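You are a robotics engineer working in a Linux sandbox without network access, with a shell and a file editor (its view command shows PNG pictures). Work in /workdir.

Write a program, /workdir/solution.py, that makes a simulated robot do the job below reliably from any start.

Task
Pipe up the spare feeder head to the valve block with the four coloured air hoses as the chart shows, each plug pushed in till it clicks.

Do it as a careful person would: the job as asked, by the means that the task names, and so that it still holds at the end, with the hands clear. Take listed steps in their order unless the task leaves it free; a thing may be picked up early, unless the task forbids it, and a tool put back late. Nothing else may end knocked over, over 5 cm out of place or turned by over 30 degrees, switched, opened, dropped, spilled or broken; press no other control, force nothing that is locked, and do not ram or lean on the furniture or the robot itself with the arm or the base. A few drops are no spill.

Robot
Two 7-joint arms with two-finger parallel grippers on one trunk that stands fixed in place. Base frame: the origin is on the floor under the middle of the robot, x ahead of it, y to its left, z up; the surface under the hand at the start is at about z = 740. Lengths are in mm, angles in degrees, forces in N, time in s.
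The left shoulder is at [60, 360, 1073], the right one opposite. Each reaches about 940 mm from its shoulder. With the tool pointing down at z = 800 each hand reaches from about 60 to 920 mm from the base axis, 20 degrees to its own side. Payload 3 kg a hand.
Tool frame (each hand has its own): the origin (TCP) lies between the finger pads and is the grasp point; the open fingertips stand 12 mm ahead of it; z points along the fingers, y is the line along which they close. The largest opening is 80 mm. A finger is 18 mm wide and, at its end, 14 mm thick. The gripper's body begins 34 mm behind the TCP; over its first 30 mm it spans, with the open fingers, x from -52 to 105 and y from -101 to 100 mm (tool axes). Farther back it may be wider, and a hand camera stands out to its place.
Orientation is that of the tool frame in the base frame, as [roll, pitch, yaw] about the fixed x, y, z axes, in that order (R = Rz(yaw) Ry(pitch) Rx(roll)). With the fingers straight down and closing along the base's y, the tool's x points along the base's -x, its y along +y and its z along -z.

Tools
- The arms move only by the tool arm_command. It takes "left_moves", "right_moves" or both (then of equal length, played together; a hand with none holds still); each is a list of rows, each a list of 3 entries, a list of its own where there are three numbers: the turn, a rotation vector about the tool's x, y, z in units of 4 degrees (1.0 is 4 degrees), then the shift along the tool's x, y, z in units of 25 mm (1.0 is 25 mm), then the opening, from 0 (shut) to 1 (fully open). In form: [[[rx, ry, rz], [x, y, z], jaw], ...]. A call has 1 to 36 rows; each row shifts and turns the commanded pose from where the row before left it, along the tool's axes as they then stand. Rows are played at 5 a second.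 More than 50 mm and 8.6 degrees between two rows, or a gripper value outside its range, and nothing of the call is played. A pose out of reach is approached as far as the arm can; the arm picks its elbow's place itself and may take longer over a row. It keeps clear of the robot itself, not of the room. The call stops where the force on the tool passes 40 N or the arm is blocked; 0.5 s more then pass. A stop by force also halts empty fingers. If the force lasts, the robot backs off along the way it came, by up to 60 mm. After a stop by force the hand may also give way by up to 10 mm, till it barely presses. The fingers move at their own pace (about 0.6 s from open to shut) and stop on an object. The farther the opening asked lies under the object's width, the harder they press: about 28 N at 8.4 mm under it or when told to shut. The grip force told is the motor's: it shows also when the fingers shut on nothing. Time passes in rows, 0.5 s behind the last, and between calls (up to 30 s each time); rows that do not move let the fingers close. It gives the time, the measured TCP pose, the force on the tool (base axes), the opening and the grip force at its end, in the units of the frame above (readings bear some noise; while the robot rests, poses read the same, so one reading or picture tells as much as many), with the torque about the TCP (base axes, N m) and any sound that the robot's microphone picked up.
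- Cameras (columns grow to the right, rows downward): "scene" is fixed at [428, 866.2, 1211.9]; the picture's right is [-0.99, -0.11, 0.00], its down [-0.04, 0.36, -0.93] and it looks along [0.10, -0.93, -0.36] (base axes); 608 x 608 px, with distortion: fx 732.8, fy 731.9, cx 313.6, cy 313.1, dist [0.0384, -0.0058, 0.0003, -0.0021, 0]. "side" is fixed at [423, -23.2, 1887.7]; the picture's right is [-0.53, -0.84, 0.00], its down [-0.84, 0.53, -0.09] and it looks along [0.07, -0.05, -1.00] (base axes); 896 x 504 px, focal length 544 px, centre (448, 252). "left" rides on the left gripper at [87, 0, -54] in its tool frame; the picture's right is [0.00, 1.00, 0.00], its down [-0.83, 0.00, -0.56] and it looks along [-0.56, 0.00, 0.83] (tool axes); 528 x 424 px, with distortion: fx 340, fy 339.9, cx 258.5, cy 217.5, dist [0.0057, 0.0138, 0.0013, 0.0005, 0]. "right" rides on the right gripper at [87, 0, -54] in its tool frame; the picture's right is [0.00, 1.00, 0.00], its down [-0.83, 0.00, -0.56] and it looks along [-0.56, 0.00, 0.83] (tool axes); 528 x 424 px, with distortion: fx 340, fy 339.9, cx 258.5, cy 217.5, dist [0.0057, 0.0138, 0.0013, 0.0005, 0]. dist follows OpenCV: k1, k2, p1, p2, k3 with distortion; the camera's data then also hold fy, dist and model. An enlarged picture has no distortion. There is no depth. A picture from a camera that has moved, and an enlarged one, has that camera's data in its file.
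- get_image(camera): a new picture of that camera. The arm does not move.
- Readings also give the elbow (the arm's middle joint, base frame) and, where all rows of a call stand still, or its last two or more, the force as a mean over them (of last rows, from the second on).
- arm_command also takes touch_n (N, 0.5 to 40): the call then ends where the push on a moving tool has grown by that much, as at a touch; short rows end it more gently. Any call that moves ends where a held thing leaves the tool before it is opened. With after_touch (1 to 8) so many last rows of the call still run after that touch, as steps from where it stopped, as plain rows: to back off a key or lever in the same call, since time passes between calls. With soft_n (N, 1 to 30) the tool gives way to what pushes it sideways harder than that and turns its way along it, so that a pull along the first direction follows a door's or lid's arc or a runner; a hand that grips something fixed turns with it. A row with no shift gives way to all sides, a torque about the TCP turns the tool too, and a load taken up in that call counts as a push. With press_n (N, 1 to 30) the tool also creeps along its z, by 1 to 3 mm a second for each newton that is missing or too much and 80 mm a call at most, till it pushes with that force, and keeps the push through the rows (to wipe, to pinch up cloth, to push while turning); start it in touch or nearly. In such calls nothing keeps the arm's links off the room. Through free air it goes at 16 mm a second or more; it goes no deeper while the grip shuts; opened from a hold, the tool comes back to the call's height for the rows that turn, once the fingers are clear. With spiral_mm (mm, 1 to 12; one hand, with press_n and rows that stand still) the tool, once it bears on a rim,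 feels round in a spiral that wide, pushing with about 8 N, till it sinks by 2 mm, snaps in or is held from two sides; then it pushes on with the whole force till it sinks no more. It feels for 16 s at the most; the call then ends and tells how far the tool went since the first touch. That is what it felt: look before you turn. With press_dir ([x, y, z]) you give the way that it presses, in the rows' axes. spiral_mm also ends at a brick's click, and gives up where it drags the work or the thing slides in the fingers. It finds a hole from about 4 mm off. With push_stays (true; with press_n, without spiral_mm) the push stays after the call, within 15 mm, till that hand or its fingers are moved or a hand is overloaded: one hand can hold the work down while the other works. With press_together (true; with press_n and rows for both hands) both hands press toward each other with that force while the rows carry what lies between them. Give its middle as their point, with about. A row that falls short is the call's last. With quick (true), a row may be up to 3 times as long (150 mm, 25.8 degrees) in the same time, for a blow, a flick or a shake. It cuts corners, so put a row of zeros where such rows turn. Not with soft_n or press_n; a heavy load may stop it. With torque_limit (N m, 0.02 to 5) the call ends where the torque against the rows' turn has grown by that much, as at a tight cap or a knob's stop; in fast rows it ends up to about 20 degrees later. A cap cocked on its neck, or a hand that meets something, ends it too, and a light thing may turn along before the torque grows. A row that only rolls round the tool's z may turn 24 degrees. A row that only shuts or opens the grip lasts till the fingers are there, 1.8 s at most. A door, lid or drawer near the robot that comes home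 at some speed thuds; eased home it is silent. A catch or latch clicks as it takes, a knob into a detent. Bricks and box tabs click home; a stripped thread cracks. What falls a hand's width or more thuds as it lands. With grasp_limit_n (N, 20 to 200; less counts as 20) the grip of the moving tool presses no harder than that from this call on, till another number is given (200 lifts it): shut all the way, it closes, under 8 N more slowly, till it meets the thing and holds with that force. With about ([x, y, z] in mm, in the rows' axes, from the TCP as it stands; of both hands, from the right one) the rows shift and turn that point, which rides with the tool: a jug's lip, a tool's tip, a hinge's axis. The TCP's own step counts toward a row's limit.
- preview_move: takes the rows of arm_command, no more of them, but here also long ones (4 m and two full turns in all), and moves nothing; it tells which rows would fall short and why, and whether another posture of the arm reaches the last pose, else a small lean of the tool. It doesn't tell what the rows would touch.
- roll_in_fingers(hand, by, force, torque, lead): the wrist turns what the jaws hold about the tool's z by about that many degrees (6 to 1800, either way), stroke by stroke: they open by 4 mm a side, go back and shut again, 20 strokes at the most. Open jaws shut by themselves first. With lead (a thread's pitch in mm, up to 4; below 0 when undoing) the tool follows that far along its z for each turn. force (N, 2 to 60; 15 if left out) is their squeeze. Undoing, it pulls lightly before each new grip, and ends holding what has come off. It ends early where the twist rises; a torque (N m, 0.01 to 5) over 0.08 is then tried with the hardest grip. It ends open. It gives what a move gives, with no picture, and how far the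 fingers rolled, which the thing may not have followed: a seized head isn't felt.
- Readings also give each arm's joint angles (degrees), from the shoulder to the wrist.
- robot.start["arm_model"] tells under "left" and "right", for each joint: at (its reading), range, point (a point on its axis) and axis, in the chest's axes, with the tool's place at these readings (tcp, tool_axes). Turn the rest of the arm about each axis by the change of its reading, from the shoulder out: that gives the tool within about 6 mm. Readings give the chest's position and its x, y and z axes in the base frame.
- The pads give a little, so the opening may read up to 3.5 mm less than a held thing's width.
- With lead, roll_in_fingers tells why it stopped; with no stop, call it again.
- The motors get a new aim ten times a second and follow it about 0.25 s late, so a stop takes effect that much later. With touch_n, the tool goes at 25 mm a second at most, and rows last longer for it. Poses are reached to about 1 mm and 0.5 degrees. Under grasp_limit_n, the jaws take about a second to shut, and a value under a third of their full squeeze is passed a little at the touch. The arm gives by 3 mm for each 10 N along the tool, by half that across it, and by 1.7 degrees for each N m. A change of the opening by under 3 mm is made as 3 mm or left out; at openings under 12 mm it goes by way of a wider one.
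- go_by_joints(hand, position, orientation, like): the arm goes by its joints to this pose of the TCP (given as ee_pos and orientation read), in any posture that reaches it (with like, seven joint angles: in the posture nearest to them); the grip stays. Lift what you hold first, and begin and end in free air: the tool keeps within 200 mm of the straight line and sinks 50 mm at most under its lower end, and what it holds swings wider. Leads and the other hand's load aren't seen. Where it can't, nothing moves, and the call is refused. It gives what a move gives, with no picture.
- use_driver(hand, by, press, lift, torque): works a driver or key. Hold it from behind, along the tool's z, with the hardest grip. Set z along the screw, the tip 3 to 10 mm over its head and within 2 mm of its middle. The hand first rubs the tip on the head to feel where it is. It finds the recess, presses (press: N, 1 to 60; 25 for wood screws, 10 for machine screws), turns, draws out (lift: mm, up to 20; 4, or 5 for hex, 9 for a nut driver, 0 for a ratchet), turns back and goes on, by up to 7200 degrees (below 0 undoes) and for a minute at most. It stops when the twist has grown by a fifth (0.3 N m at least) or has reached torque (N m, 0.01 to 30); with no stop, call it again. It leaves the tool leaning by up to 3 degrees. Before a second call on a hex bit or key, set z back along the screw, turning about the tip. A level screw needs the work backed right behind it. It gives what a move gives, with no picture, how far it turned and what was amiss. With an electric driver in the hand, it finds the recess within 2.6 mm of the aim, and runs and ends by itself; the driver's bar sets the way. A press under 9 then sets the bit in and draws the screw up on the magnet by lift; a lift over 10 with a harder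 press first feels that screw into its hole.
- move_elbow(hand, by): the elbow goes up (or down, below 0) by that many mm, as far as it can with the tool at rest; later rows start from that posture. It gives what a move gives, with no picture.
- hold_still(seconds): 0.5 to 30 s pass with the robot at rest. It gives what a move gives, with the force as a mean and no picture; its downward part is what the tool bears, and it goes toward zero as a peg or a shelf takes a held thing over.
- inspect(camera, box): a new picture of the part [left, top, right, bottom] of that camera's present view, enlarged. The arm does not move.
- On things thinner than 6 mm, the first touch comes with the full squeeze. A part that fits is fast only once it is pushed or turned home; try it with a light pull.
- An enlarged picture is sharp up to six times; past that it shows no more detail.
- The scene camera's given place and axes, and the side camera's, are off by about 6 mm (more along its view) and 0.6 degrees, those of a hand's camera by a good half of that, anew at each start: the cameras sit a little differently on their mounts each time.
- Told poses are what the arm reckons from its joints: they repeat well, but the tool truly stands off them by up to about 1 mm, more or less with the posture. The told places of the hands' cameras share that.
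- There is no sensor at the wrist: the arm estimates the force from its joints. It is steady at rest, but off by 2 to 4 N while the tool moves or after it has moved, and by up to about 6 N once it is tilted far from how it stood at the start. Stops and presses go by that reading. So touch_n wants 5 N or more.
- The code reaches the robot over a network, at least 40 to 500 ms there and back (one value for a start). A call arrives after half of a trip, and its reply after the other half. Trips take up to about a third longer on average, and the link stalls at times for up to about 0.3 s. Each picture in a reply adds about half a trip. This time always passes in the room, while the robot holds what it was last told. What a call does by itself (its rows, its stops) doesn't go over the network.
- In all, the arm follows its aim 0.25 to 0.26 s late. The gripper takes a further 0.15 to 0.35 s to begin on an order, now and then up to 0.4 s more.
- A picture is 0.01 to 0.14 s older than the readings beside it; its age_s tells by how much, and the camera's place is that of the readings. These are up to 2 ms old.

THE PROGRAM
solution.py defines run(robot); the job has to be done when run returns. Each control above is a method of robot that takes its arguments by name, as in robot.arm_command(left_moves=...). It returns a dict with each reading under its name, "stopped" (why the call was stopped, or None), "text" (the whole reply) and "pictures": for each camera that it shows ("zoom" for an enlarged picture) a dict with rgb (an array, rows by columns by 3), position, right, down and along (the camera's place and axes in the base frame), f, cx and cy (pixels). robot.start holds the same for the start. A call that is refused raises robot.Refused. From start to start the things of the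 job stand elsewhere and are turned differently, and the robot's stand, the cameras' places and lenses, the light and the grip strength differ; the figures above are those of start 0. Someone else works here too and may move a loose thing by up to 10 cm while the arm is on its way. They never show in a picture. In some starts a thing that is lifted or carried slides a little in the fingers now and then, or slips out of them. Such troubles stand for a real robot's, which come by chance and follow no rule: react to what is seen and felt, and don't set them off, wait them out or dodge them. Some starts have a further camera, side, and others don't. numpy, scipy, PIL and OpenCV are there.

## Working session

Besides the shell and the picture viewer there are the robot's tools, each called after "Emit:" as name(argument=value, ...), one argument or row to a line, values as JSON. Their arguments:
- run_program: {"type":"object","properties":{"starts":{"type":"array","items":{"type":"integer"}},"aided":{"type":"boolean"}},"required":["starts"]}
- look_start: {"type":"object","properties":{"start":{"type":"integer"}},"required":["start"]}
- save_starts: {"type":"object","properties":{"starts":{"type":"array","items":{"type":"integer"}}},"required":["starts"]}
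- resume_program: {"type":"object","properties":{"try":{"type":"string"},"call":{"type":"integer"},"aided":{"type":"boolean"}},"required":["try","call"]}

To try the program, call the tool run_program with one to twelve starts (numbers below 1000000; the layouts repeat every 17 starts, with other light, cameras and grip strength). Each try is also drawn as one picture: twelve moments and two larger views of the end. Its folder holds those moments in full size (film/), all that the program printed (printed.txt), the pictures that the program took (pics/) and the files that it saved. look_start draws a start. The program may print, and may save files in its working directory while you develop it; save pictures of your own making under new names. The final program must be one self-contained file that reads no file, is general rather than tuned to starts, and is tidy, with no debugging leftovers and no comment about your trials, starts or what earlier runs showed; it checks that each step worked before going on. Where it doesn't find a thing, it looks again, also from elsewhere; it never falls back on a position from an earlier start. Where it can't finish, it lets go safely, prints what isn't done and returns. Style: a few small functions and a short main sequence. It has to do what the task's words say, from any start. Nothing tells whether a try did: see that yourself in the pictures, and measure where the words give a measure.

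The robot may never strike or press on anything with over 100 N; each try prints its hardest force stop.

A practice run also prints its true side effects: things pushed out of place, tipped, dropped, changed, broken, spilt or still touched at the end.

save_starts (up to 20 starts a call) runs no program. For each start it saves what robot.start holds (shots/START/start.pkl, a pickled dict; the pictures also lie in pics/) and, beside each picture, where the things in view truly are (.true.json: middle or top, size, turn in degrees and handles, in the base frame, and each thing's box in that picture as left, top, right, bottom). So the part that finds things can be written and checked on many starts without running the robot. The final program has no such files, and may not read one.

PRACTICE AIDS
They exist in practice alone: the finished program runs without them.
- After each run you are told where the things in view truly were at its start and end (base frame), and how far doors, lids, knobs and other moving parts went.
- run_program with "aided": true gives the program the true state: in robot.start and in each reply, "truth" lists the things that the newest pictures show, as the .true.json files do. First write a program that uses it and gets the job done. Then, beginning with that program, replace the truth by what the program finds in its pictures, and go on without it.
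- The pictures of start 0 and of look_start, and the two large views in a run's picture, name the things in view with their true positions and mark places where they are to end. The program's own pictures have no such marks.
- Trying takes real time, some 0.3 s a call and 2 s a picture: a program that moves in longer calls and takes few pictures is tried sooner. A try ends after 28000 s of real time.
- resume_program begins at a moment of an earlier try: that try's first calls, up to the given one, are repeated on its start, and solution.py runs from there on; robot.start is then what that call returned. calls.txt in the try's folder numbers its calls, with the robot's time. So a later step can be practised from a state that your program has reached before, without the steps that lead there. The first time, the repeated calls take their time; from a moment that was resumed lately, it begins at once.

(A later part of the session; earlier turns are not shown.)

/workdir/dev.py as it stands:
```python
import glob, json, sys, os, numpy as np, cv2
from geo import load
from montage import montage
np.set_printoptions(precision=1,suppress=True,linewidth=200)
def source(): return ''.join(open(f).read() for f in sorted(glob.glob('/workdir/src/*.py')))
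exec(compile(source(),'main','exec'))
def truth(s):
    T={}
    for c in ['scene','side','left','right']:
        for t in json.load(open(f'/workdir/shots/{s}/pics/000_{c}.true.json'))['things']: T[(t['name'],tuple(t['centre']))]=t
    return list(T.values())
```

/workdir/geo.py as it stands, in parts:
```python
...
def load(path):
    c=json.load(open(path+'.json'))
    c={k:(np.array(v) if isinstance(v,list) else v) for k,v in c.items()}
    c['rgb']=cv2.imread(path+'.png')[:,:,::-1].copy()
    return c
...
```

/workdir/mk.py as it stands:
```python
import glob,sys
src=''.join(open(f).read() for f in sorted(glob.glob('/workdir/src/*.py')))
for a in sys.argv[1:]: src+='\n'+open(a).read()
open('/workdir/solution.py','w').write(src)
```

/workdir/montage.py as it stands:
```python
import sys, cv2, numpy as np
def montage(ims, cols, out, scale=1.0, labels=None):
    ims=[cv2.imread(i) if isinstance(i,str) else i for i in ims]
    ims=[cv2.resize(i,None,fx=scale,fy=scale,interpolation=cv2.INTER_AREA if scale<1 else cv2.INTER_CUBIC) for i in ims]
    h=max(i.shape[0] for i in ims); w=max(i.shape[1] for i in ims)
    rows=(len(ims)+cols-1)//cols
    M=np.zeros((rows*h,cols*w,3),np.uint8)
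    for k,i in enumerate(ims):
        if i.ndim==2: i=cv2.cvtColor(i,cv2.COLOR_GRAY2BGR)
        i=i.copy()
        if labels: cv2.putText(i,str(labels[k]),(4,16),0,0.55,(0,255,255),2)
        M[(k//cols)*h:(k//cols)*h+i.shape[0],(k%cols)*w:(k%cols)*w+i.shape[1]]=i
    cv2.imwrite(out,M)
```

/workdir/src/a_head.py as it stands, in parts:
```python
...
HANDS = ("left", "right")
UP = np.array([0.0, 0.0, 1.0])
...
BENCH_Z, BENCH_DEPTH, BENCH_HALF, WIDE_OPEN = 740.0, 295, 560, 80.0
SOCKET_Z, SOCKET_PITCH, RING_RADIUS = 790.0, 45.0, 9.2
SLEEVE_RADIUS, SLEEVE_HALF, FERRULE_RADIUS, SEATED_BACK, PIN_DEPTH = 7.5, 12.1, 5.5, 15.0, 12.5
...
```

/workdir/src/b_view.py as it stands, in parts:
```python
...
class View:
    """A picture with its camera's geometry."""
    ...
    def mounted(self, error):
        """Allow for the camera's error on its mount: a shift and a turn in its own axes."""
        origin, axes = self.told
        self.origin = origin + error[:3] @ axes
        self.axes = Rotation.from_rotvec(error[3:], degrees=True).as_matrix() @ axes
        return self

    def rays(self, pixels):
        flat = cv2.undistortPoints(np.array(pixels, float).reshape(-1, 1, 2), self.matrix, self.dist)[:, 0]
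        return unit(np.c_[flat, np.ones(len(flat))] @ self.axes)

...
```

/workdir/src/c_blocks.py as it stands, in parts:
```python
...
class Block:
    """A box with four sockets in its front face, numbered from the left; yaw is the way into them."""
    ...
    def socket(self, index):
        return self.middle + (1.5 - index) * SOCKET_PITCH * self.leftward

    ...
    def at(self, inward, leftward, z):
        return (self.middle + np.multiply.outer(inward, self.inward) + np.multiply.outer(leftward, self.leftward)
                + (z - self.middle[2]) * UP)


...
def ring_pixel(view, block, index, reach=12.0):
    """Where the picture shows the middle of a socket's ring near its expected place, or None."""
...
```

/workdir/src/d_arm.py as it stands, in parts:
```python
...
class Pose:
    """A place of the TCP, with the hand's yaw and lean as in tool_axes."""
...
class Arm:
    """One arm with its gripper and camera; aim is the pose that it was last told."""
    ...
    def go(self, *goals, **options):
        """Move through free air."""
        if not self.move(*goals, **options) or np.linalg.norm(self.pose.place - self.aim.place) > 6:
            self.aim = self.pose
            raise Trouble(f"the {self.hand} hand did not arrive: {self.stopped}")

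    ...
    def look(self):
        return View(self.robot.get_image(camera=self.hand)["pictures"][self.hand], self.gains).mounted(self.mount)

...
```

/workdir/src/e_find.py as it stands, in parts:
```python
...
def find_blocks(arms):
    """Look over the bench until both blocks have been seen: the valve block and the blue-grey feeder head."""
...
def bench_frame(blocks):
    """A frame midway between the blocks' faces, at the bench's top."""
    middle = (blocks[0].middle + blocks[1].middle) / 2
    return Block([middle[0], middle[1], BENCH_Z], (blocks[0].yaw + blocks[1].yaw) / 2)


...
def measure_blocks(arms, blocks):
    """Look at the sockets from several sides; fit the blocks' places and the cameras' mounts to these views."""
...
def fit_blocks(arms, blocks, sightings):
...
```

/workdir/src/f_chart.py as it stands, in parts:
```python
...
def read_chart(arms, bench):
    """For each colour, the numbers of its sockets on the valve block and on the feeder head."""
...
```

Emit:
resume_program(
  try="011_start0",
  call=66,
  aided=true,
)

```text
start 0: the program ran to its end; ended at 157 s after 76 calls; force stops 0; side effects: ah red hose a is still touched; picture: runs/013_start0/film.png
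truly, at the start (base frame, mm): red air hose middle [479.0, -89.0, 743.0]; red hose plug middle [600.0, -83.0, 747.0], turned -109.0 degrees; red hose plug middle [570.0, -168.0, 747.0], turned -109.0 degrees; blue air hose middle [529.0, 296.0, 743.0]; blue hose plug middle [636.0, 241.0, 747.0], turned -139.0 degrees; blue hose plug middle [567.0, 182.0, 747.0], turned -139.0 degrees; yellow air hose middle [460.0, 48.0, 743.0]; yellow hose plug middle [579.0, 62.0, 747.0], turned -105.0 degrees; yellow hose plug middle [556.0, -25.0, 747.0], turned -105.0 degrees; green air hose middle [392.0, -397.0, 743.0]; green hose plug middle [495.0, -333.0, 747.0], turned -80.0 degrees; green hose plug middle [510.0, -422.0, 747.0], turned -80.0 degrees
truly, at the end (base frame, mm): red air hose middle [523.0, 110.0, 753.0]; red hose plug middle [669.0, 136.0, 788.0], turned -101.0 degrees; red hose plug middle [527.0, -46.0, 748.0], turned -158.0 degrees; blue air hose middle [529.0, 296.0, 743.0]; blue hose plug middle [636.0, 241.0, 747.0], turned -139.0 degrees; blue hose plug middle [567.0, 182.0, 748.0], turned -139.0 degrees; yellow air hose middle [460.0, 48.0, 743.0]; yellow hose plug middle [579.0, 62.0, 747.0], turned -105.0 degrees; yellow hose plug middle [556.0, -25.0, 748.0], turned -105.0 degrees; green air hose middle [392.0, -397.0, 743.0]; green hose plug middle [495.0, -333.0, 747.0], turned -80.0 degrees; green hose plug middle [510.0, -422.0, 747.0], turned -80.0 degrees; hose chart middle [866.0, -222.0, 913.0], turned -117.0 degrees
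0.3] 89 
12 [-32.1  -1.1   7.8] [-0.8  0.6  1.4] plug [-25.1  -1.4   0.3] 89 
13 [-32.1  -1.1   7.8] [-3.3  0.2  1.7] plug [-25.1  -1.4   0.3] 89 
14 [-32.   -1.    7.8] [-6.3 -0.1  2.5] plug [-25.1  -1.4   0.3] 89 
15 [-32.   -1.1   7.9] [-10.4   1.1   3.5] plug [-25.1  -1.4   0.3] 89 
16 [-32.   -1.1   7.9] [-13.4   0.9   4.2] plug [-25.1  -1.4   0.3] 89 
17 [-32.   -1.1   7.9] [-16.4   0.6   4.8] plug [-25.1  -1.4   0.3] 89 
18 [-32.   -1.1   7.6] [-19.4   1.4   4.5] plug [-25.1  -1.4   0.3] 90 
19 [-31.5  -1.    6.8] [-20.7   2.6   5.9] plug [-25.1  -1.4  -0.7] 91 
20 [-31.5  -1.1   6.8] [-21.3   2.7   5.8] plug [-25.1  -1.4  -0.7] 91 
21 [-31.4  -1.2   6.2] [-23.7   1.4   5.1] plug [-24.1  -1.2  -1.7] 93 
22 [-31.   -1.3   5.6] [-25.2   1.    4.3] plug [-24.1  -1.2  -1.7] 94 
23 [-30.8  -1.4   5.4] [-26.4   2.1   3.4] plug [-24.1  -1.2  -1.7] 94 
24 [-30.2  -1.1   4.7] [-26.3   2.3   2.3] plug [-24.1  -1.2  -2.7] 96 
25 [-29.7  -1.1   4.2] [-27.4   2.3   1.8] plug [-24.1  -1.2  -2.7] 97 
26 [-28.8  -1.    3.3] [-28.1   2.3   2.1] plug [-24.1  -1.2  -3.7] 98 
27 [-28.4  -1.    3.1] [-29.4   1.5   0.6] plug [-24.1  -1.2  -3.7] 99 
28 [-27.1  -1.    2.7] [-29.    1.8   0.2] plug [-24.1  -1.2  -4.7] 101 
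29 [-26.9  -1.    2.7] [-29.3   1.8  -0.7] plug [-24.1  -1.2  -4.7] 101 
30 [-25.6  -1.1   2.3] [-28.4   1.9  -1.8] plug [-24.1  -1.2  -5.7] 102 
31 [-24.4  -1.    2.1] [-29.3   1.1  -1.4] plug [-24.1  -1.2  -5.7] 104 
32 [-23.4  -0.9   2. ] [-29.6   1.2  -1.9] plug [-24.1  -1.2  -6.7] 105 
33 [-22.7  -0.8   1.9] [-29.2   1.1  -2. ] plug [-24.1  -1.2  -6.7] 105 
34 [-21.5  -1.1   1.9] [-28.2   1.6  -2. ] plug [-24.1  -1.2  -6.7] 106 
35 [-20.7  -1.1   1.7] [-27.5   1.7  -2.5] plug [-23.2  -1.   -7.7] 107 
36 [-18.7  -0.9   1.6] [-25.   -0.5  -4. ] plug [-23.2  -1.   -8.7] 110 
34 [-13.5   2.2   4.1] [-8.4  3.9 -4.7] plug [-19.7   1.8  -5.7] 108 
32 [-13.5   2.2   4.1] [-1.3  3.9 -5.6] plug [-19.7   1.8  -6.7] 108 
30 [-14.2   1.9   5.2] [ 2.6  3.4 -3.3] plug [-19.7   1.8  -4.7] 105 
28 [-17.3   1.2   7.4] [-0.2  5.1 -0.8] plug [-23.6   0.9  -2.7] 102 
26 [-18.8  -0.9   8.6] [0.  1.9 2.2] plug [-24.1  -1.2  -1.7] 102 
24 [-21.   -0.8   8.6] [-1.5  0.9  2.3] plug [-26.3  -0.6  -1.7] 102 
22 [-22.8  -1.2   8.6] [-0.3  2.9  3.4] plug [-28.3  -1.1  -1.7] 102 
20 [-25.3  -1.    8.5] [-0.9  1.1  3.3] plug [-30.4  -0.5  -1.7] 102 
18 [-27.4  -0.5   8.5] [1.7 2.3 3.1] plug [-32.4  -0.9  -1.7] 102 
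16 [-28.8  -1.    8.4] [1.6 0.8 2.5] plug [-34.3  -1.3  -1.7] 102
```

```bash
cd /workdir && head -c 600 runs/013_start0/printed.txt; echo; echo ---; cut -c1-220 runs/003_start0/printed.txt | tail -22; echo ---;  cut -c1-170 runs/004_start0/printed.txt | head -70; grep -n "def run" -A28 runs/004_start0/solution.py | cut -c1-200
```

```text
6 [-37.8  -0.7   8. ] [-0.7  1.5  2.4] plug [-30.4  -0.5   0.3] 89 
8 [-36.2  -0.2   8.1] [-1.1  0.6  1.8] plug [-28.5  -0.1   0.3] 89 
10 [-34.   -0.9   8. ] [1.  0.1 2.1] plug [-26.3  -0.6   0.3] 89 
12 [-32.1  -1.1   7.8] [-0.8  0.6  1.4] plug [-25.1  -1.4   0.3] 89 
13 [-32.1  -1.1   7.8] [-3.3  0.2  1.7] plug [-25.1  -1.4   0.3] 89 
14 [-32.   -1.    7.8] [-6.3 -0.1  2.5] plug [-25.1  -1.4   0.3] 89 
15 [-32.   -1.1   7.9] [-10.4   1.1   3.5] plug [-25.1  -1.4   0.3] 89 
16 [-32.   -1.1   7.9] [-13.4   0.9   4.2] plug [-25.1  -1.4   0.3] 89 
17 [-32.   -1.1   7.9] [-16.4   0.6   4.8] plug
---
left_contact_force: [-16.6, 9.5, 7.6]
left_wrist_torque: [-0.18, 0.16, 0.0]
left_opening: 13.8
left_finger_force: 28.1
left_joint angles: [28.5, 41.6, -2.8, 107.9, -22.0, 10.6, 36.8]
left_elbow: [300.2, 233.9, 1255.0]
right_ee_pos: [441.2, -295.1, 1142.0]
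right_orientation: [180.0, 0.0, 180.0]
right_contact_force: [1.7, -0.3, -0.8]
right_wrist_torque: [-0.01, 0.05, 0.2]
right_opening: 80.0
right_finger_force: 0.0
right_joint angles: [3.8, -31.1, 4.9, 138.6, 2.6, 72.4, 7.1]
right_elbow: [-32.9, -358.9, 1386.1]
left joints allow a turn about the tool's z of: [270.0, -140.0]
chest position: [-0.5, 0.3, 1073.1]
chest axes: [[1.0, 0.0, 0.0005], [0.0, 1.0, -0.0003], [-0.0005, 0.0003, 1.0]]
[{'name': 'red air hose', 'centre': [479.0, -89.0, 743.0], 'corners': [[422.0, -114.0, 742.0], [549.0, -160.0, 747.0], [578.0, -76.0, 747.0], [449.0, -31.0, 742.0]], 'top_z': 747.0}, {'name': 'red hose plug', 'centre': [
left t 16.5 err [0.4 0.2 0. ] [-0.02 -0.1  -0.1 ] F [-0.4, 1.1, 2.8] open 27.6 None [] wall 1.3
left t 18.2 err [ 4.8 -2.1 -0.1] [-0.04 -0.2  -0.1 ] F [-1.6, 0.6, 2.9] open 27.6 None [] wall 0.9
left t 19.6 err [-0.7 -0.3 -0.4] [-0.29 -0.45 -0.2 ] F [2.8, 1.1, 2.0] open 27.6 None [] wall 0.6
[{'name': 'red air hose', 'centre': [479.0, -89.0, 743.0], 'corners': [[422.0, -114.0, 742.0], [549.0, -160.0, 747.0], [578.0, -76.0, 747.0], [449.0, -31.0, 742.0]], 'top_z': 747.0}, {'name': 'red hose plug', 'centre': [
---
0 2.7 0.9 time: 13.2 | left_ee_pos: [649.7, 47.2, 799.1] | left_orientation: [179.9, 22.3, 168.6] | left_contact_force: [1.0, 0.6, 3.6] | left_mean force: [1.0, 0.52, 3.4
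1 5.8 1.3 time: 14.4 | left_ee_pos: [652.9, 47.6, 799.3] | left_orientation: [179.9, 22.3, 168.5] | left_contact_force: [1.3, -0.3, 1.9] | left_mean force: [1.48, -0.28, 
2 8.7 -0.1 time: 15.7 | left_ee_pos: [655.6, 46.2, 799.3] | left_orientation: [179.9, 22.3, 168.6] | left_contact_force: [0.0, 0.7, 1.2] | left_mean force: [0.24, 0.65, 1
3 10.3 2.2 time: 17.0 | left_ee_pos: [657.2, 46.3, 799.2] | left_orientation: [179.9, 22.3, 168.6] | left_contact_force: [2.1, -0.8, 2.6] | left_mean force: [2.12, -0.6, 
4 11.7 1.6 time: 18.2 | left_ee_pos: [658.7, 46.3, 799.4] | left_orientation: [179.9, 22.3, 168.6] | left_contact_force: [2.0, 1.7, 1.5] | left_mean force: [1.87, 1.56, 1
5 12.8 1.1 time: 19.5 | left_ee_pos: [659.6, 45.5, 799.2] | left_orientation: [179.9, 22.3, 168.6] | left_contact_force: [1.3, 1.0, 1.9] | left_mean force: [1.31, 1.1, 1.
6 14.4 0.1 time: 20.8 | left_ee_pos: [661.3, 45.9, 799.2] | left_orientation: [179.9, 22.3, 168.6] | left_contact_force: [0.5, 2.0, 2.0] | left_mean force: [0.56, 1.85, 2
7 15.5 -2.6 time: 22.0 | left_ee_pos: [662.6, 46.5, 799.7] | left_orientation: [179.8, 22.2, 168.7] | left_contact_force: [-1.6, 5.1, 1.4] | left_mean force: [-2.48, 5.39
8 16.6 -2.8 time: 23.3 | left_ee_pos: [663.7, 46.4, 799.5] | left_orientation: [179.8, 22.2, 168.7] | left_contact_force: [-1.5, 6.7, 2.9] | left_mean force: [-1.51, 6.7,
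9 17.5 -3.8 time: 24.6 | left_ee_pos: [664.6, 46.4, 799.6] | left_orientation: [179.8, 22.2, 168.7] | left_contact_force: [-2.9, 4.7, 3.4] | left_mean force: [-2.98, 4.6,
10 18.0 -6.7 time: 25.9 | left_ee_pos: [665.1, 46.3, 799.6] | left_orientation: [179.8, 22.1, 168.7] | left_contact_force: [-5.7, 5.7, 3.0] | left_mean force: [-5.31, 5.6
11 21.3 -3.9 time: 27.1 | left_ee_pos: [668.3, 45.7, 799.3] | left_orientation: [179.8, 22.2, 168.7] | left_contact_force: [-2.8, 5.6, 5.0] | left_mean force: [-3.33, 6.1
12 21.8 -6.3 time: 28.4 | left_ee_pos: [668.8, 45.7, 799.3] | left_orientation: [179.7, 22.1, 168.7] | left_contact_force: [-5.3, 5.5, 4.7] | left_mean force: [-5.32, 5.3
13 22.5 -7.2 time: 29.7 | left_ee_pos: [669.5, 45.2, 799.6] | left_orientation: [179.7, 22.0, 168.7] | left_contact_force: [-5.8, 7.7, 3.0] | left_mean force: [-5.96, 7.7
14 23.1 -10.0 time: 30.9 | left_ee_pos: [670.1, 45.3, 799.6] | left_orientation: [179.7, 21.9, 168.7] | left_contact_force: [-8.8, 7.0, 3.1] | left_mean force: [-8.88, 7.
15 23.8 -13.5 time: 32.2 | left_ee_pos: [670.8, 45.1, 799.7] | left_orientation: [179.7, 21.9, 168.7] | left_contact_force: [-12.1, 8.1, 4.2] | left_mean force: [-11.77, 
16 24.0 -14.7 time: 33.5 | left_ee_pos: [670.9, 45.0, 799.7] | left_orientation: [179.7, 21.8, 168.7] | left_contact_force: [-13.3, 8.6, 4.5] | left_mean force: [-13.38, 
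17 24.9 -21.8 time: 34.8 | left_ee_pos: [671.8, 44.7, 799.6] | left_orientation: [179.6, 21.8, 168.5] | left_contact_force: [-20.1, 10.4, 10.5] | left_mean force: [-19.95
18 24.9 -23.9 time: 36.0 | left_ee_pos: [671.8, 44.7, 799.6] | left_orientation: [179.6, 21.7, 168.5] | left_contact_force: [-22.3, 10.5, 9.6] | left_mean force: [-22.21,
19 25.0 -31.7 time: 37.3 | left_ee_pos: [671.9, 44.7, 799.6] | left_orientation: [179.6, 21.6, 168.4] | left_contact_force: [-29.5, 13.8, 13.0] | left_mean force: [-29.33
20 25.0 -34.3 time: 38.5 | left_ee_pos: [671.9, 44.7, 799.6] | left_orientation: [179.6, 21.5, 168.3] | left_contact_force: [-32.2, 13.9, 13.6] | left_mean force: [-32.2,
[{'name': 'yellow hose plug', 'centre': [672.0, 45.0, 790.0], 'size': [15.0, 15.0, 49.0], 'yaw': -101.0, 'tilt': 90, 'foot_top_z': [782.0, 797.0]}, {'name': 'yellow hose 
0 25.0 -31.4 time: 40.0 | left_ee_pos: [671.9, 44.7, 799.6] | left_orientation: [179.6, 21.6, 168.3] | left_contact_force: [-29.3, 13.7, 12.9] | left_mean force: [-29.33,
1 25.0 -23.7 time: 41.3 | left_ee_pos: [671.9, 44.7, 799.6] | left_orientation: [179.6, 21.7, 168.3] | left_contact_force: [-22.0, 10.5, 9.2] | left_mean force: [-23.26, 
2 25.0 -21.2 time: 42.5 | left_ee_pos: [671.9, 44.7, 799.6] | left_orientation: [179.7, 21.7, 168.3] | left_contact_force: [-19.6, 10.0, 8.8] | left_mean force: [-19.44, 
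3 25.0 -16.8 time: 43.8 | left_ee_pos: [671.9, 44.7, 799.5] | left_orientation: [179.7, 21.8, 168.4] | left_contact_force: [-15.5, 8.1, 7.8] | left_mean force: [-15.62, 7
4 24.9 -11.3 time: 45.0 | left_ee_pos: [671.8, 44.7, 799.5] | left_orientation: [179.7, 21.9, 168.5] | left_contact_force: [-10.0, 7.5, 6.7] | left_mean force: [-10.02, 7
5 24.9 -7.1 time: 46.3 | left_ee_pos: [671.8, 44.7, 799.5] | left_orientation: [179.8, 22.1, 168.5] | left_contact_force: [-6.2, 5.0, 5.5] | left_mean force: [-6.28, 5.1,
6 24.8 -1.6 time: 47.6 | left_ee_pos: [671.7, 44.7, 799.4] | left_orientation: [179.8, 22.2, 168.6] | left_contact_force: [-0.7, 4.6, 4.3] | left_mean force: [-0.78, 4.46
7 24.8 2.3 time: 48.9 | left_ee_pos: [671.7, 44.8, 799.4] | left_orientation: [179.8, 22.3, 168.6] | left_contact_force: [2.9, 2.5, 2.9] | left_mean force: [2.88, 2.24, 3
8 24.8 7.6 time: 50.2 | left_ee_pos: [671.7, 44.8, 799.4] | left_orientation: [179.9, 22.4, 168.7] | left_contact_force: [8.1, 1.6, 2.0] | left_mean force: [7.98, 1.33, 1
9 24.7 10.2 time: 51.4 | left_ee_pos: [671.6, 44.8, 799.3] | left_orientation: [179.9, 22.5, 168.8] | left_contact_force: [10.6, 0.7, 1.0] | left_mean force: [10.75, 0.77
10 24.2 15.9 time: 52.7 | left_ee_pos: [671.2, 45.1, 799.5] | left_orientation: [-180.0, 22.6, 168.8] | left_contact_force: [15.9, -1.4, -0.4] | left_mean force: [15.74, 
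11 19.9 5.6 time: 54.0 | left_ee_pos: [667.0, 46.1, 799.5] | left_orientation: [179.9, 22.4, 168.8] | left_contact_force: [6.2, 2.5, 3.3] | left_mean force: [7.26, 2.31, 
12 17.6 3.9 time: 55.2 | left_ee_pos: [664.7, 46.4, 799.4] | left_orientation: [179.9, 22.4, 168.7] | left_contact_force: [4.5, 2.7, 1.8] | left_mean force: [4.68, 3.03, 
13 15.3 1.5 time: 56.5 | left_ee_pos: [662.3, 46.4, 799.5] | left_orientation: [179.8, 22.3, 168.7] | left_contact_force: [2.2, 3.3, 0.4] | left_mean force: [2.79, 3.74, 
14 13.7 0.1 time: 57.7 | left_ee_pos: [660.5, 45.1, 799.5] | left_orientation: [179.9, 22.3, 168.6] | left_contact_force: [0.3, 1.1, 1.4] | left_mean force: [-0.05, 1.17,
15 11.8 1.9 time: 59.0 | left_ee_pos: [658.7, 46.2, 799.3] | left_orientation: [179.9, 22.3, 168.6] | left_contact_force: [1.9, -0.1, 2.8] | left_mean force: [1.73, 0.02,
36:def run(robot):
37-    b=Bot(robot); up=np.array([0,0,1.])
38-    n=dirv(-11.5)
39-    p,R=pose_of(b.r,'left')
40-    d=R.T@n
41-    for k in range(22):
42-        r=robot.arm_command(left_moves=[[[0,0,0],(d*(1.5 if k>2 else 3)/25).tolist(),0]]+[[[0,0,0],[0,0,0],0]]*2)
43-        q,_=pose_of(r,'left')
44-        print(k,round((q-p)@n,1),round(np.array(r['left_contact_force'])@n,1),short(r),[k for k in r if not k.startswith(('left','right','chest'))])
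45-        if r['stopped'] or np.array(r['left_contact_force'])@n<-33: break
46-    r=robot.get_image(camera='left'); print([t for t in r['truth'] if t['name']=='yellow hose plug'])
47-    for k in range(16):
48-        r=robot.arm_command(left_moves=[[[0,0,0],(-d*1.5/25).tolist(),0]]+[[[0,0,0],[0,0,0],0]]*2)
49-        q,_=pose_of(r,'left')
50-        print(k,round((q-p)@n,1),round(np.array(r['left_contact_force'])@n,1),short(r))
```

```bash
cd /workdir && cat > exp3.py <<'E'
import pickle
np.set_printoptions(precision=1,suppress=True,linewidth=200)
def run(robot):
    B=Block([689.2,64.2,789.7],-11.7); s=B.socket(0)
    M=np.array([B.inward,B.leftward,UP])
    R=Rotation.from_euler('xyz',robot.start['left_orientation'],degrees=True).as_matrix()
    known=('time','left_','right_','chest','left joints','right joints','truth')
    def show(tag,r):
        t=robot.get_image(camera='left')['truth']; t=[x for x in t if x['name']=='red hose plug']; t=min(t,key=lambda t:np.linalg.norm(t['centre']-s))
        print(tag,M@(r['left_ee_pos']-s),M@r.get('left_mean force',r['left_contact_force']),(M@(t['centre']-s))[0].round(1),t['tilt'],[l for l in r['text'].splitlines() if not l.startswith(known)] or '')
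    def step(d,n=3):
        return robot.arm_command(left_moves=[[[0,0,0],(B.inward@R*d/25).tolist(),0]]+[[[0,0,0],[0,0,0],0]]*n)
    show('sp',robot.arm_command(left_moves=[[[0,0,0],[0,0,0],0]]*5,press_n=20,spiral_mm=5,press_dir=(B.inward@R).tolist()))
    tot=0
    for d in [2]*5+[-2]*13+[1.5]*14:
        r=step(d); tot+=d; show(tot,r)
E
python3 mk.py exp3.py
```

```text
(no output)
```

Emit:
resume_program(
  try="011_start0",
  call=67,
  aided=true,
)

```text
start 0: the program ran to its end; ended at 153 s after 66 calls; force stops 0; side effects: ah red hose a is still touched; picture: runs/014_start0/film.png
truly, at the start (base frame, mm): red air hose middle [479.0, -89.0, 743.0]; red hose plug middle [600.0, -83.0, 747.0], turned -109.0 degrees; red hose plug middle [570.0, -168.0, 747.0], turned -109.0 degrees; blue air hose middle [529.0, 296.0, 743.0]; blue hose plug middle [636.0, 241.0, 747.0], turned -139.0 degrees; blue hose plug middle [567.0, 182.0, 747.0], turned -139.0 degrees; yellow air hose middle [460.0, 48.0, 743.0]; yellow hose plug middle [579.0, 62.0, 747.0], turned -105.0 degrees; yellow hose plug middle [556.0, -25.0, 747.0], turned -105.0 degrees; green air hose middle [392.0, -397.0, 743.0]; green hose plug middle [495.0, -333.0, 747.0], turned -80.0 degrees; green hose plug middle [510.0, -422.0, 747.0], turned -80.0 degrees
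truly, at the end (base frame, mm): red air hose middle [534.0, 109.0, 760.0]; red hose plug middle [689.0, 135.0, 790.0], turned -101.0 degrees; red hose plug middle [525.0, -47.0, 748.0], turned -162.0 degrees; blue air hose middle [529.0, 296.0, 743.0]; blue hose plug middle [636.0, 241.0, 747.0], turned -139.0 degrees; blue hose plug middle [567.0, 182.0, 747.0], turned -139.0 degrees; yellow air hose middle [460.0, 48.0, 743.0]; yellow hose plug middle [579.0, 62.0, 747.0], turned -105.0 degrees; yellow hose plug middle [556.0, -25.0, 748.0], turned -105.0 degrees; green air hose middle [392.0, -397.0, 743.0]; green hose plug middle [495.0, -333.0, 747.0], turned -80.0 degrees; green hose plug middle [510.0, -422.0, 747.0], turned -80.0 degrees; hose chart middle [866.0, -222.0, 913.0], turned -117.0 degrees
sp [-20.2   1.9   8.5] [-7.5  2.7  3.3] -12.6 89 ['the left tool went since the first touch: [12.0, -0.1, 0.6]', 'stopped in row 5 (left hand): it sank and bears again, or is held from two sides; the commanded pose is now the measured one']
2 [-20.2   1.9   8.5] [-2.4 -0.7  3.3] -12.6 89 
4 [-20.1   2.    8.6] [-9.1  0.2  5.2] -12.6 89 
6 [-20.1   2.    8.5] [-15.7   1.1   6.9] -12.6 89 
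8 [-17.3   1.9   8.4] [-13.7   3.2   6. ] -10.4 89 ['heard: snap']
10 [-17.    2.    8.1] [-18.5   3.3   6. ] -9.5 90 
8 [-16.9   2.    8.1] [-11.5   2.4   4.4] -9.5 90 
6 [-17.   2.   8.] [-5.8  2.9  3.2] -9.5 90 
4 [-17.    2.    7.9] [0.7 1.8 1.3] -9.5 90 
2 [-17.    2.    7.9] [4.1 2.1 0.4] -9.5 90 
0 [-17.1   2.1   7.9] [11.1  1.2 -1.4] -9.5 90 
-2 [-17.6   2.1   7.7] [17.4 -0.2 -3. ] -10.6 90 
-4 [-19.3   1.9   7.7] [17.2 -0.9 -3.2] -12.6 90 
-6 [-24.7   2.1   7.9] [7.9 0.5 0.9] -17.7 90 
-8 [-28.6   1.7   7.7] [1.6 1.4 2.6] -21.8 90 ['heard: pop']
-10 [-30.7   1.    8.7] [0.  1.6 2.2] -23.8 90 
-12 [-32.5   1.3   8.5] [0.9 1.4 2.8] -25.7 90 
-14 [-34.9   1.5   8.4] [1.7 1.2 3.6] -27.9 90 
-16 [-36.9   1.9   8.4] [0.3 1.6 3. ] -29.8 90 
-14.5 [-35.8   1.3   8.3] [1.2 1.8 2.8] -28.9 90 
-13.0 [-33.8   2.    7.9] [0.5 0.3 0.3] -26.9 90 
-11.5 [-32.3   1.4   8.2] [1.  2.4 1.7] -25.7 90 
-10.0 [-30.9   1.9   8.3] [-1.4  2.7  2.9] -23.8 90 
-8.5 [-29.3   1.9   8.1] [1.1 1.2 3.4] -21.8 90 
-7.0 [-28.3   1.9   8. ] [-0.1  0.6  1.1] -21.8 90 
-5.5 [-27.4   1.7   7.8] [-3.7  2.8  0.6] -20.6 90 
-4.0 [-26.9   1.6   7.7] [-4.7  4.4  1.3] -19.7 90 
-2.5 [-25.1   1.9   7.9] [-6.4  2.7  2.3] -17.7 90 
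-1.0 [-23.2   1.9   7.9] [-6.7  4.9  2.4] -16.7 90 
0.5 [-22.4   1.8   8. ] [-9.8  4.   4.6] -15.5 90 
2.0 [-22.3   1.8   8. ] [-11.4   4.    5.1] -15.5 90 
3.5 [-21.8   1.8   8. ] [-12.7   3.7   3.3] -14.6 90 
5.0 [-21.3   1.6   8. ] [-16.5   4.4   3.8] -14.6 90
```

```bash
cd /workdir && head -8 runs/014_start0/printed.txt
```

```text
sp [-20.2   1.9   8.5] [-7.5  2.7  3.3] -12.6 89 ['the left tool went since the first touch: [12.0, -0.1, 0.6]', 'stopped in row 5 (left hand): it sank and bears again, or is held from two sides; the commanded pose is now the measured one']
2 [-20.2   1.9   8.5] [-2.4 -0.7  3.3] -12.6 89 
4 [-20.1   2.    8.6] [-9.1  0.2  5.2] -12.6 89 
6 [-20.1   2.    8.5] [-15.7   1.1   6.9] -12.6 89 
8 [-17.3   1.9   8.4] [-13.7   3.2   6. ] -10.4 89 ['heard: snap']
10 [-17.    2.    8.1] [-18.5   3.3   6. ] -9.5 90 
8 [-16.9   2.    8.1] [-11.5   2.4   4.4] -9.5 90 
6 [-17.   2.   8.] [-5.8  2.9  3.2] -9.5 90 
```

```bash
cd /workdir && cat > t8.py <<'E'
from dev import *
import dev,pickle
np.set_printoptions(precision=2)
for R in ('runs/009_start0/','runs/009_start8/'):
    cal=pickle.load(open(R+'cal.pkl','rb')); blocks=[Block(*b) for b in cal['blocks']]
    dev.SOCKET_PITCH=45.5
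    S=[]
    for f in sorted(glob.glob(R+'pics/0[1-4]*_[lr]*.png'))[:10]:
        h=0 if 'left' in f else 1
        v=View(load(f[:-4]),cal['gains'][h])
        for w in range(2):
            for i in range(4):
                px=ring_pixel(v,blocks[w],i)
                if px is not None: S.append((h,v,w,i,px))
    for pitch in (45,45.5,46,46.5,47):
        dev.SOCKET_PITCH=pitch
        class A: pass
        arms=[A(),A()]
        b=fit_blocks(arms,blocks,S)
        e=[np.linalg.norm(np.cross(b[w].socket(i)-v.mounted(arms[h].mount).origin,v.rays(px)[0])) for h,v,w,i,px in S]
        print(pitch,len(S),'rms %.2f'%np.sqrt(np.mean(np.square(e))),b[0].middle,round(b[0].yaw,2),b[1].middle,round(b[1].yaw,2),round(np.linalg.norm(b[0].middle-b[1].middle),1),arms[0].mount,arms[1].mount)
E
python3 t8.py
```

```text
45 56 rms 0.79 [689.3   64.12 789.56] -11.68 [ 637.89 -181.67  789.7 ] -12.0 251.1 [ 2.39 -1.42 -4.37  0.32  0.09 -0.08] [ 0.54 -1.38  6.69  0.29 -0.2   0.25]
45.5 56 rms 0.43 [689.29  64.33 789.73] -11.71 [ 637.77 -181.89  789.88] -11.92 251.6 [ 2.34 -1.24 -5.79  0.28  0.05 -0.08] [ 0.55 -1.23  5.34  0.25 -0.17  0.25]
46 56 rms 0.18 [689.29  64.55 789.94] -11.78 [ 637.67 -182.12  790.08] -11.84 252.0 [ 2.27 -1.02 -7.22  0.24  0.02 -0.07] [ 0.58 -1.03  3.98  0.21 -0.14  0.24]
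46.5 56 rms 0.39 [689.29  64.79 790.15] -11.85 [ 637.58 -182.32  790.29] -11.75 252.5 [ 2.2  -0.8  -8.65  0.2  -0.02 -0.06] [ 0.65 -0.84  2.61  0.18 -0.1   0.24]
47 56 rms 0.74 [689.28  65.   790.34] -11.88 [ 637.47 -182.51  790.49] -11.66 252.9 [  2.12  -0.59 -10.09   0.16  -0.05  -0.05] [ 0.7  -0.68  1.26  0.15 -0.07  0.24]
45 55 rms 0.74 [650.24 -71.61 789.6 ] -13.21 [ 592.43 -315.81  789.56] -13.54 250.9 [ 0.81 -1.87  3.01  0.29  0.01  0.07] [ 0.24  0.72 -2.18 -0.03  0.23  0.08]
45.5 55 rms 0.39 [650.25 -71.41 789.77] -13.25 [ 592.31 -316.04  789.76] -13.45 251.4 [ 0.77 -1.71  1.6   0.25 -0.02  0.08] [ 0.3   0.89 -3.63 -0.06  0.27  0.09]
46 55 rms 0.17 [650.27 -71.17 789.97] -13.32 [ 592.21 -316.27  789.97] -13.37 251.9 [ 0.72 -1.53  0.2   0.22 -0.05  0.09] [ 0.39  1.09 -5.08 -0.09  0.3   0.08]
46.5 55 rms 0.43 [650.27 -70.91 790.17] -13.38 [ 592.12 -316.47  790.17] -13.28 252.4 [ 0.7  -1.33 -1.19  0.18 -0.08  0.1 ] [ 0.49  1.28 -6.52 -0.13  0.34  0.08]
47 55 rms 0.78 [650.26 -70.67 790.35] -13.39 [ 592.01 -316.67  790.37] -13.17 252.8 [ 0.69 -1.14 -2.59  0.13 -0.11  0.12] [ 0.57  1.42 -7.95 -0.15  0.37  0.1 ]
```

```bash
cd /workdir && sed -i 's/790.0, 45.0, 9.2/790.0, 46.0, 9.2/' src/a_head.py && cat > exp4.py <<'E'
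import pickle
np.set_printoptions(precision=1,suppress=True,linewidth=200)
def run(robot):
    arms=[Arm(robot,h) for h in HANDS]
    blocks=measure_blocks(arms,find_blocks(arms)); bench=bench_frame(blocks)
    chart=read_chart(arms,bench); print(list(chart.values()),round(np.linalg.norm(blocks[0].middle-blocks[1].middle),1),round(blocks[0].yaw-blocks[1].yaw,2))
    pickle.dump(dict(blocks=[(b.middle,b.yaw) for b in blocks],mounts=[a.mount for a in arms],gains=[a.gains for a in arms]),open('cal.pkl','wb'))
    for a in arms:
        a.gap=80; a.go(Pose(bench.at(-110,a.side*220,1110),bench.yaw,-25),rest=2)
    for a in arms: a.look()
E
python3 mk.py exp4.py
```

```text
(no output)
```

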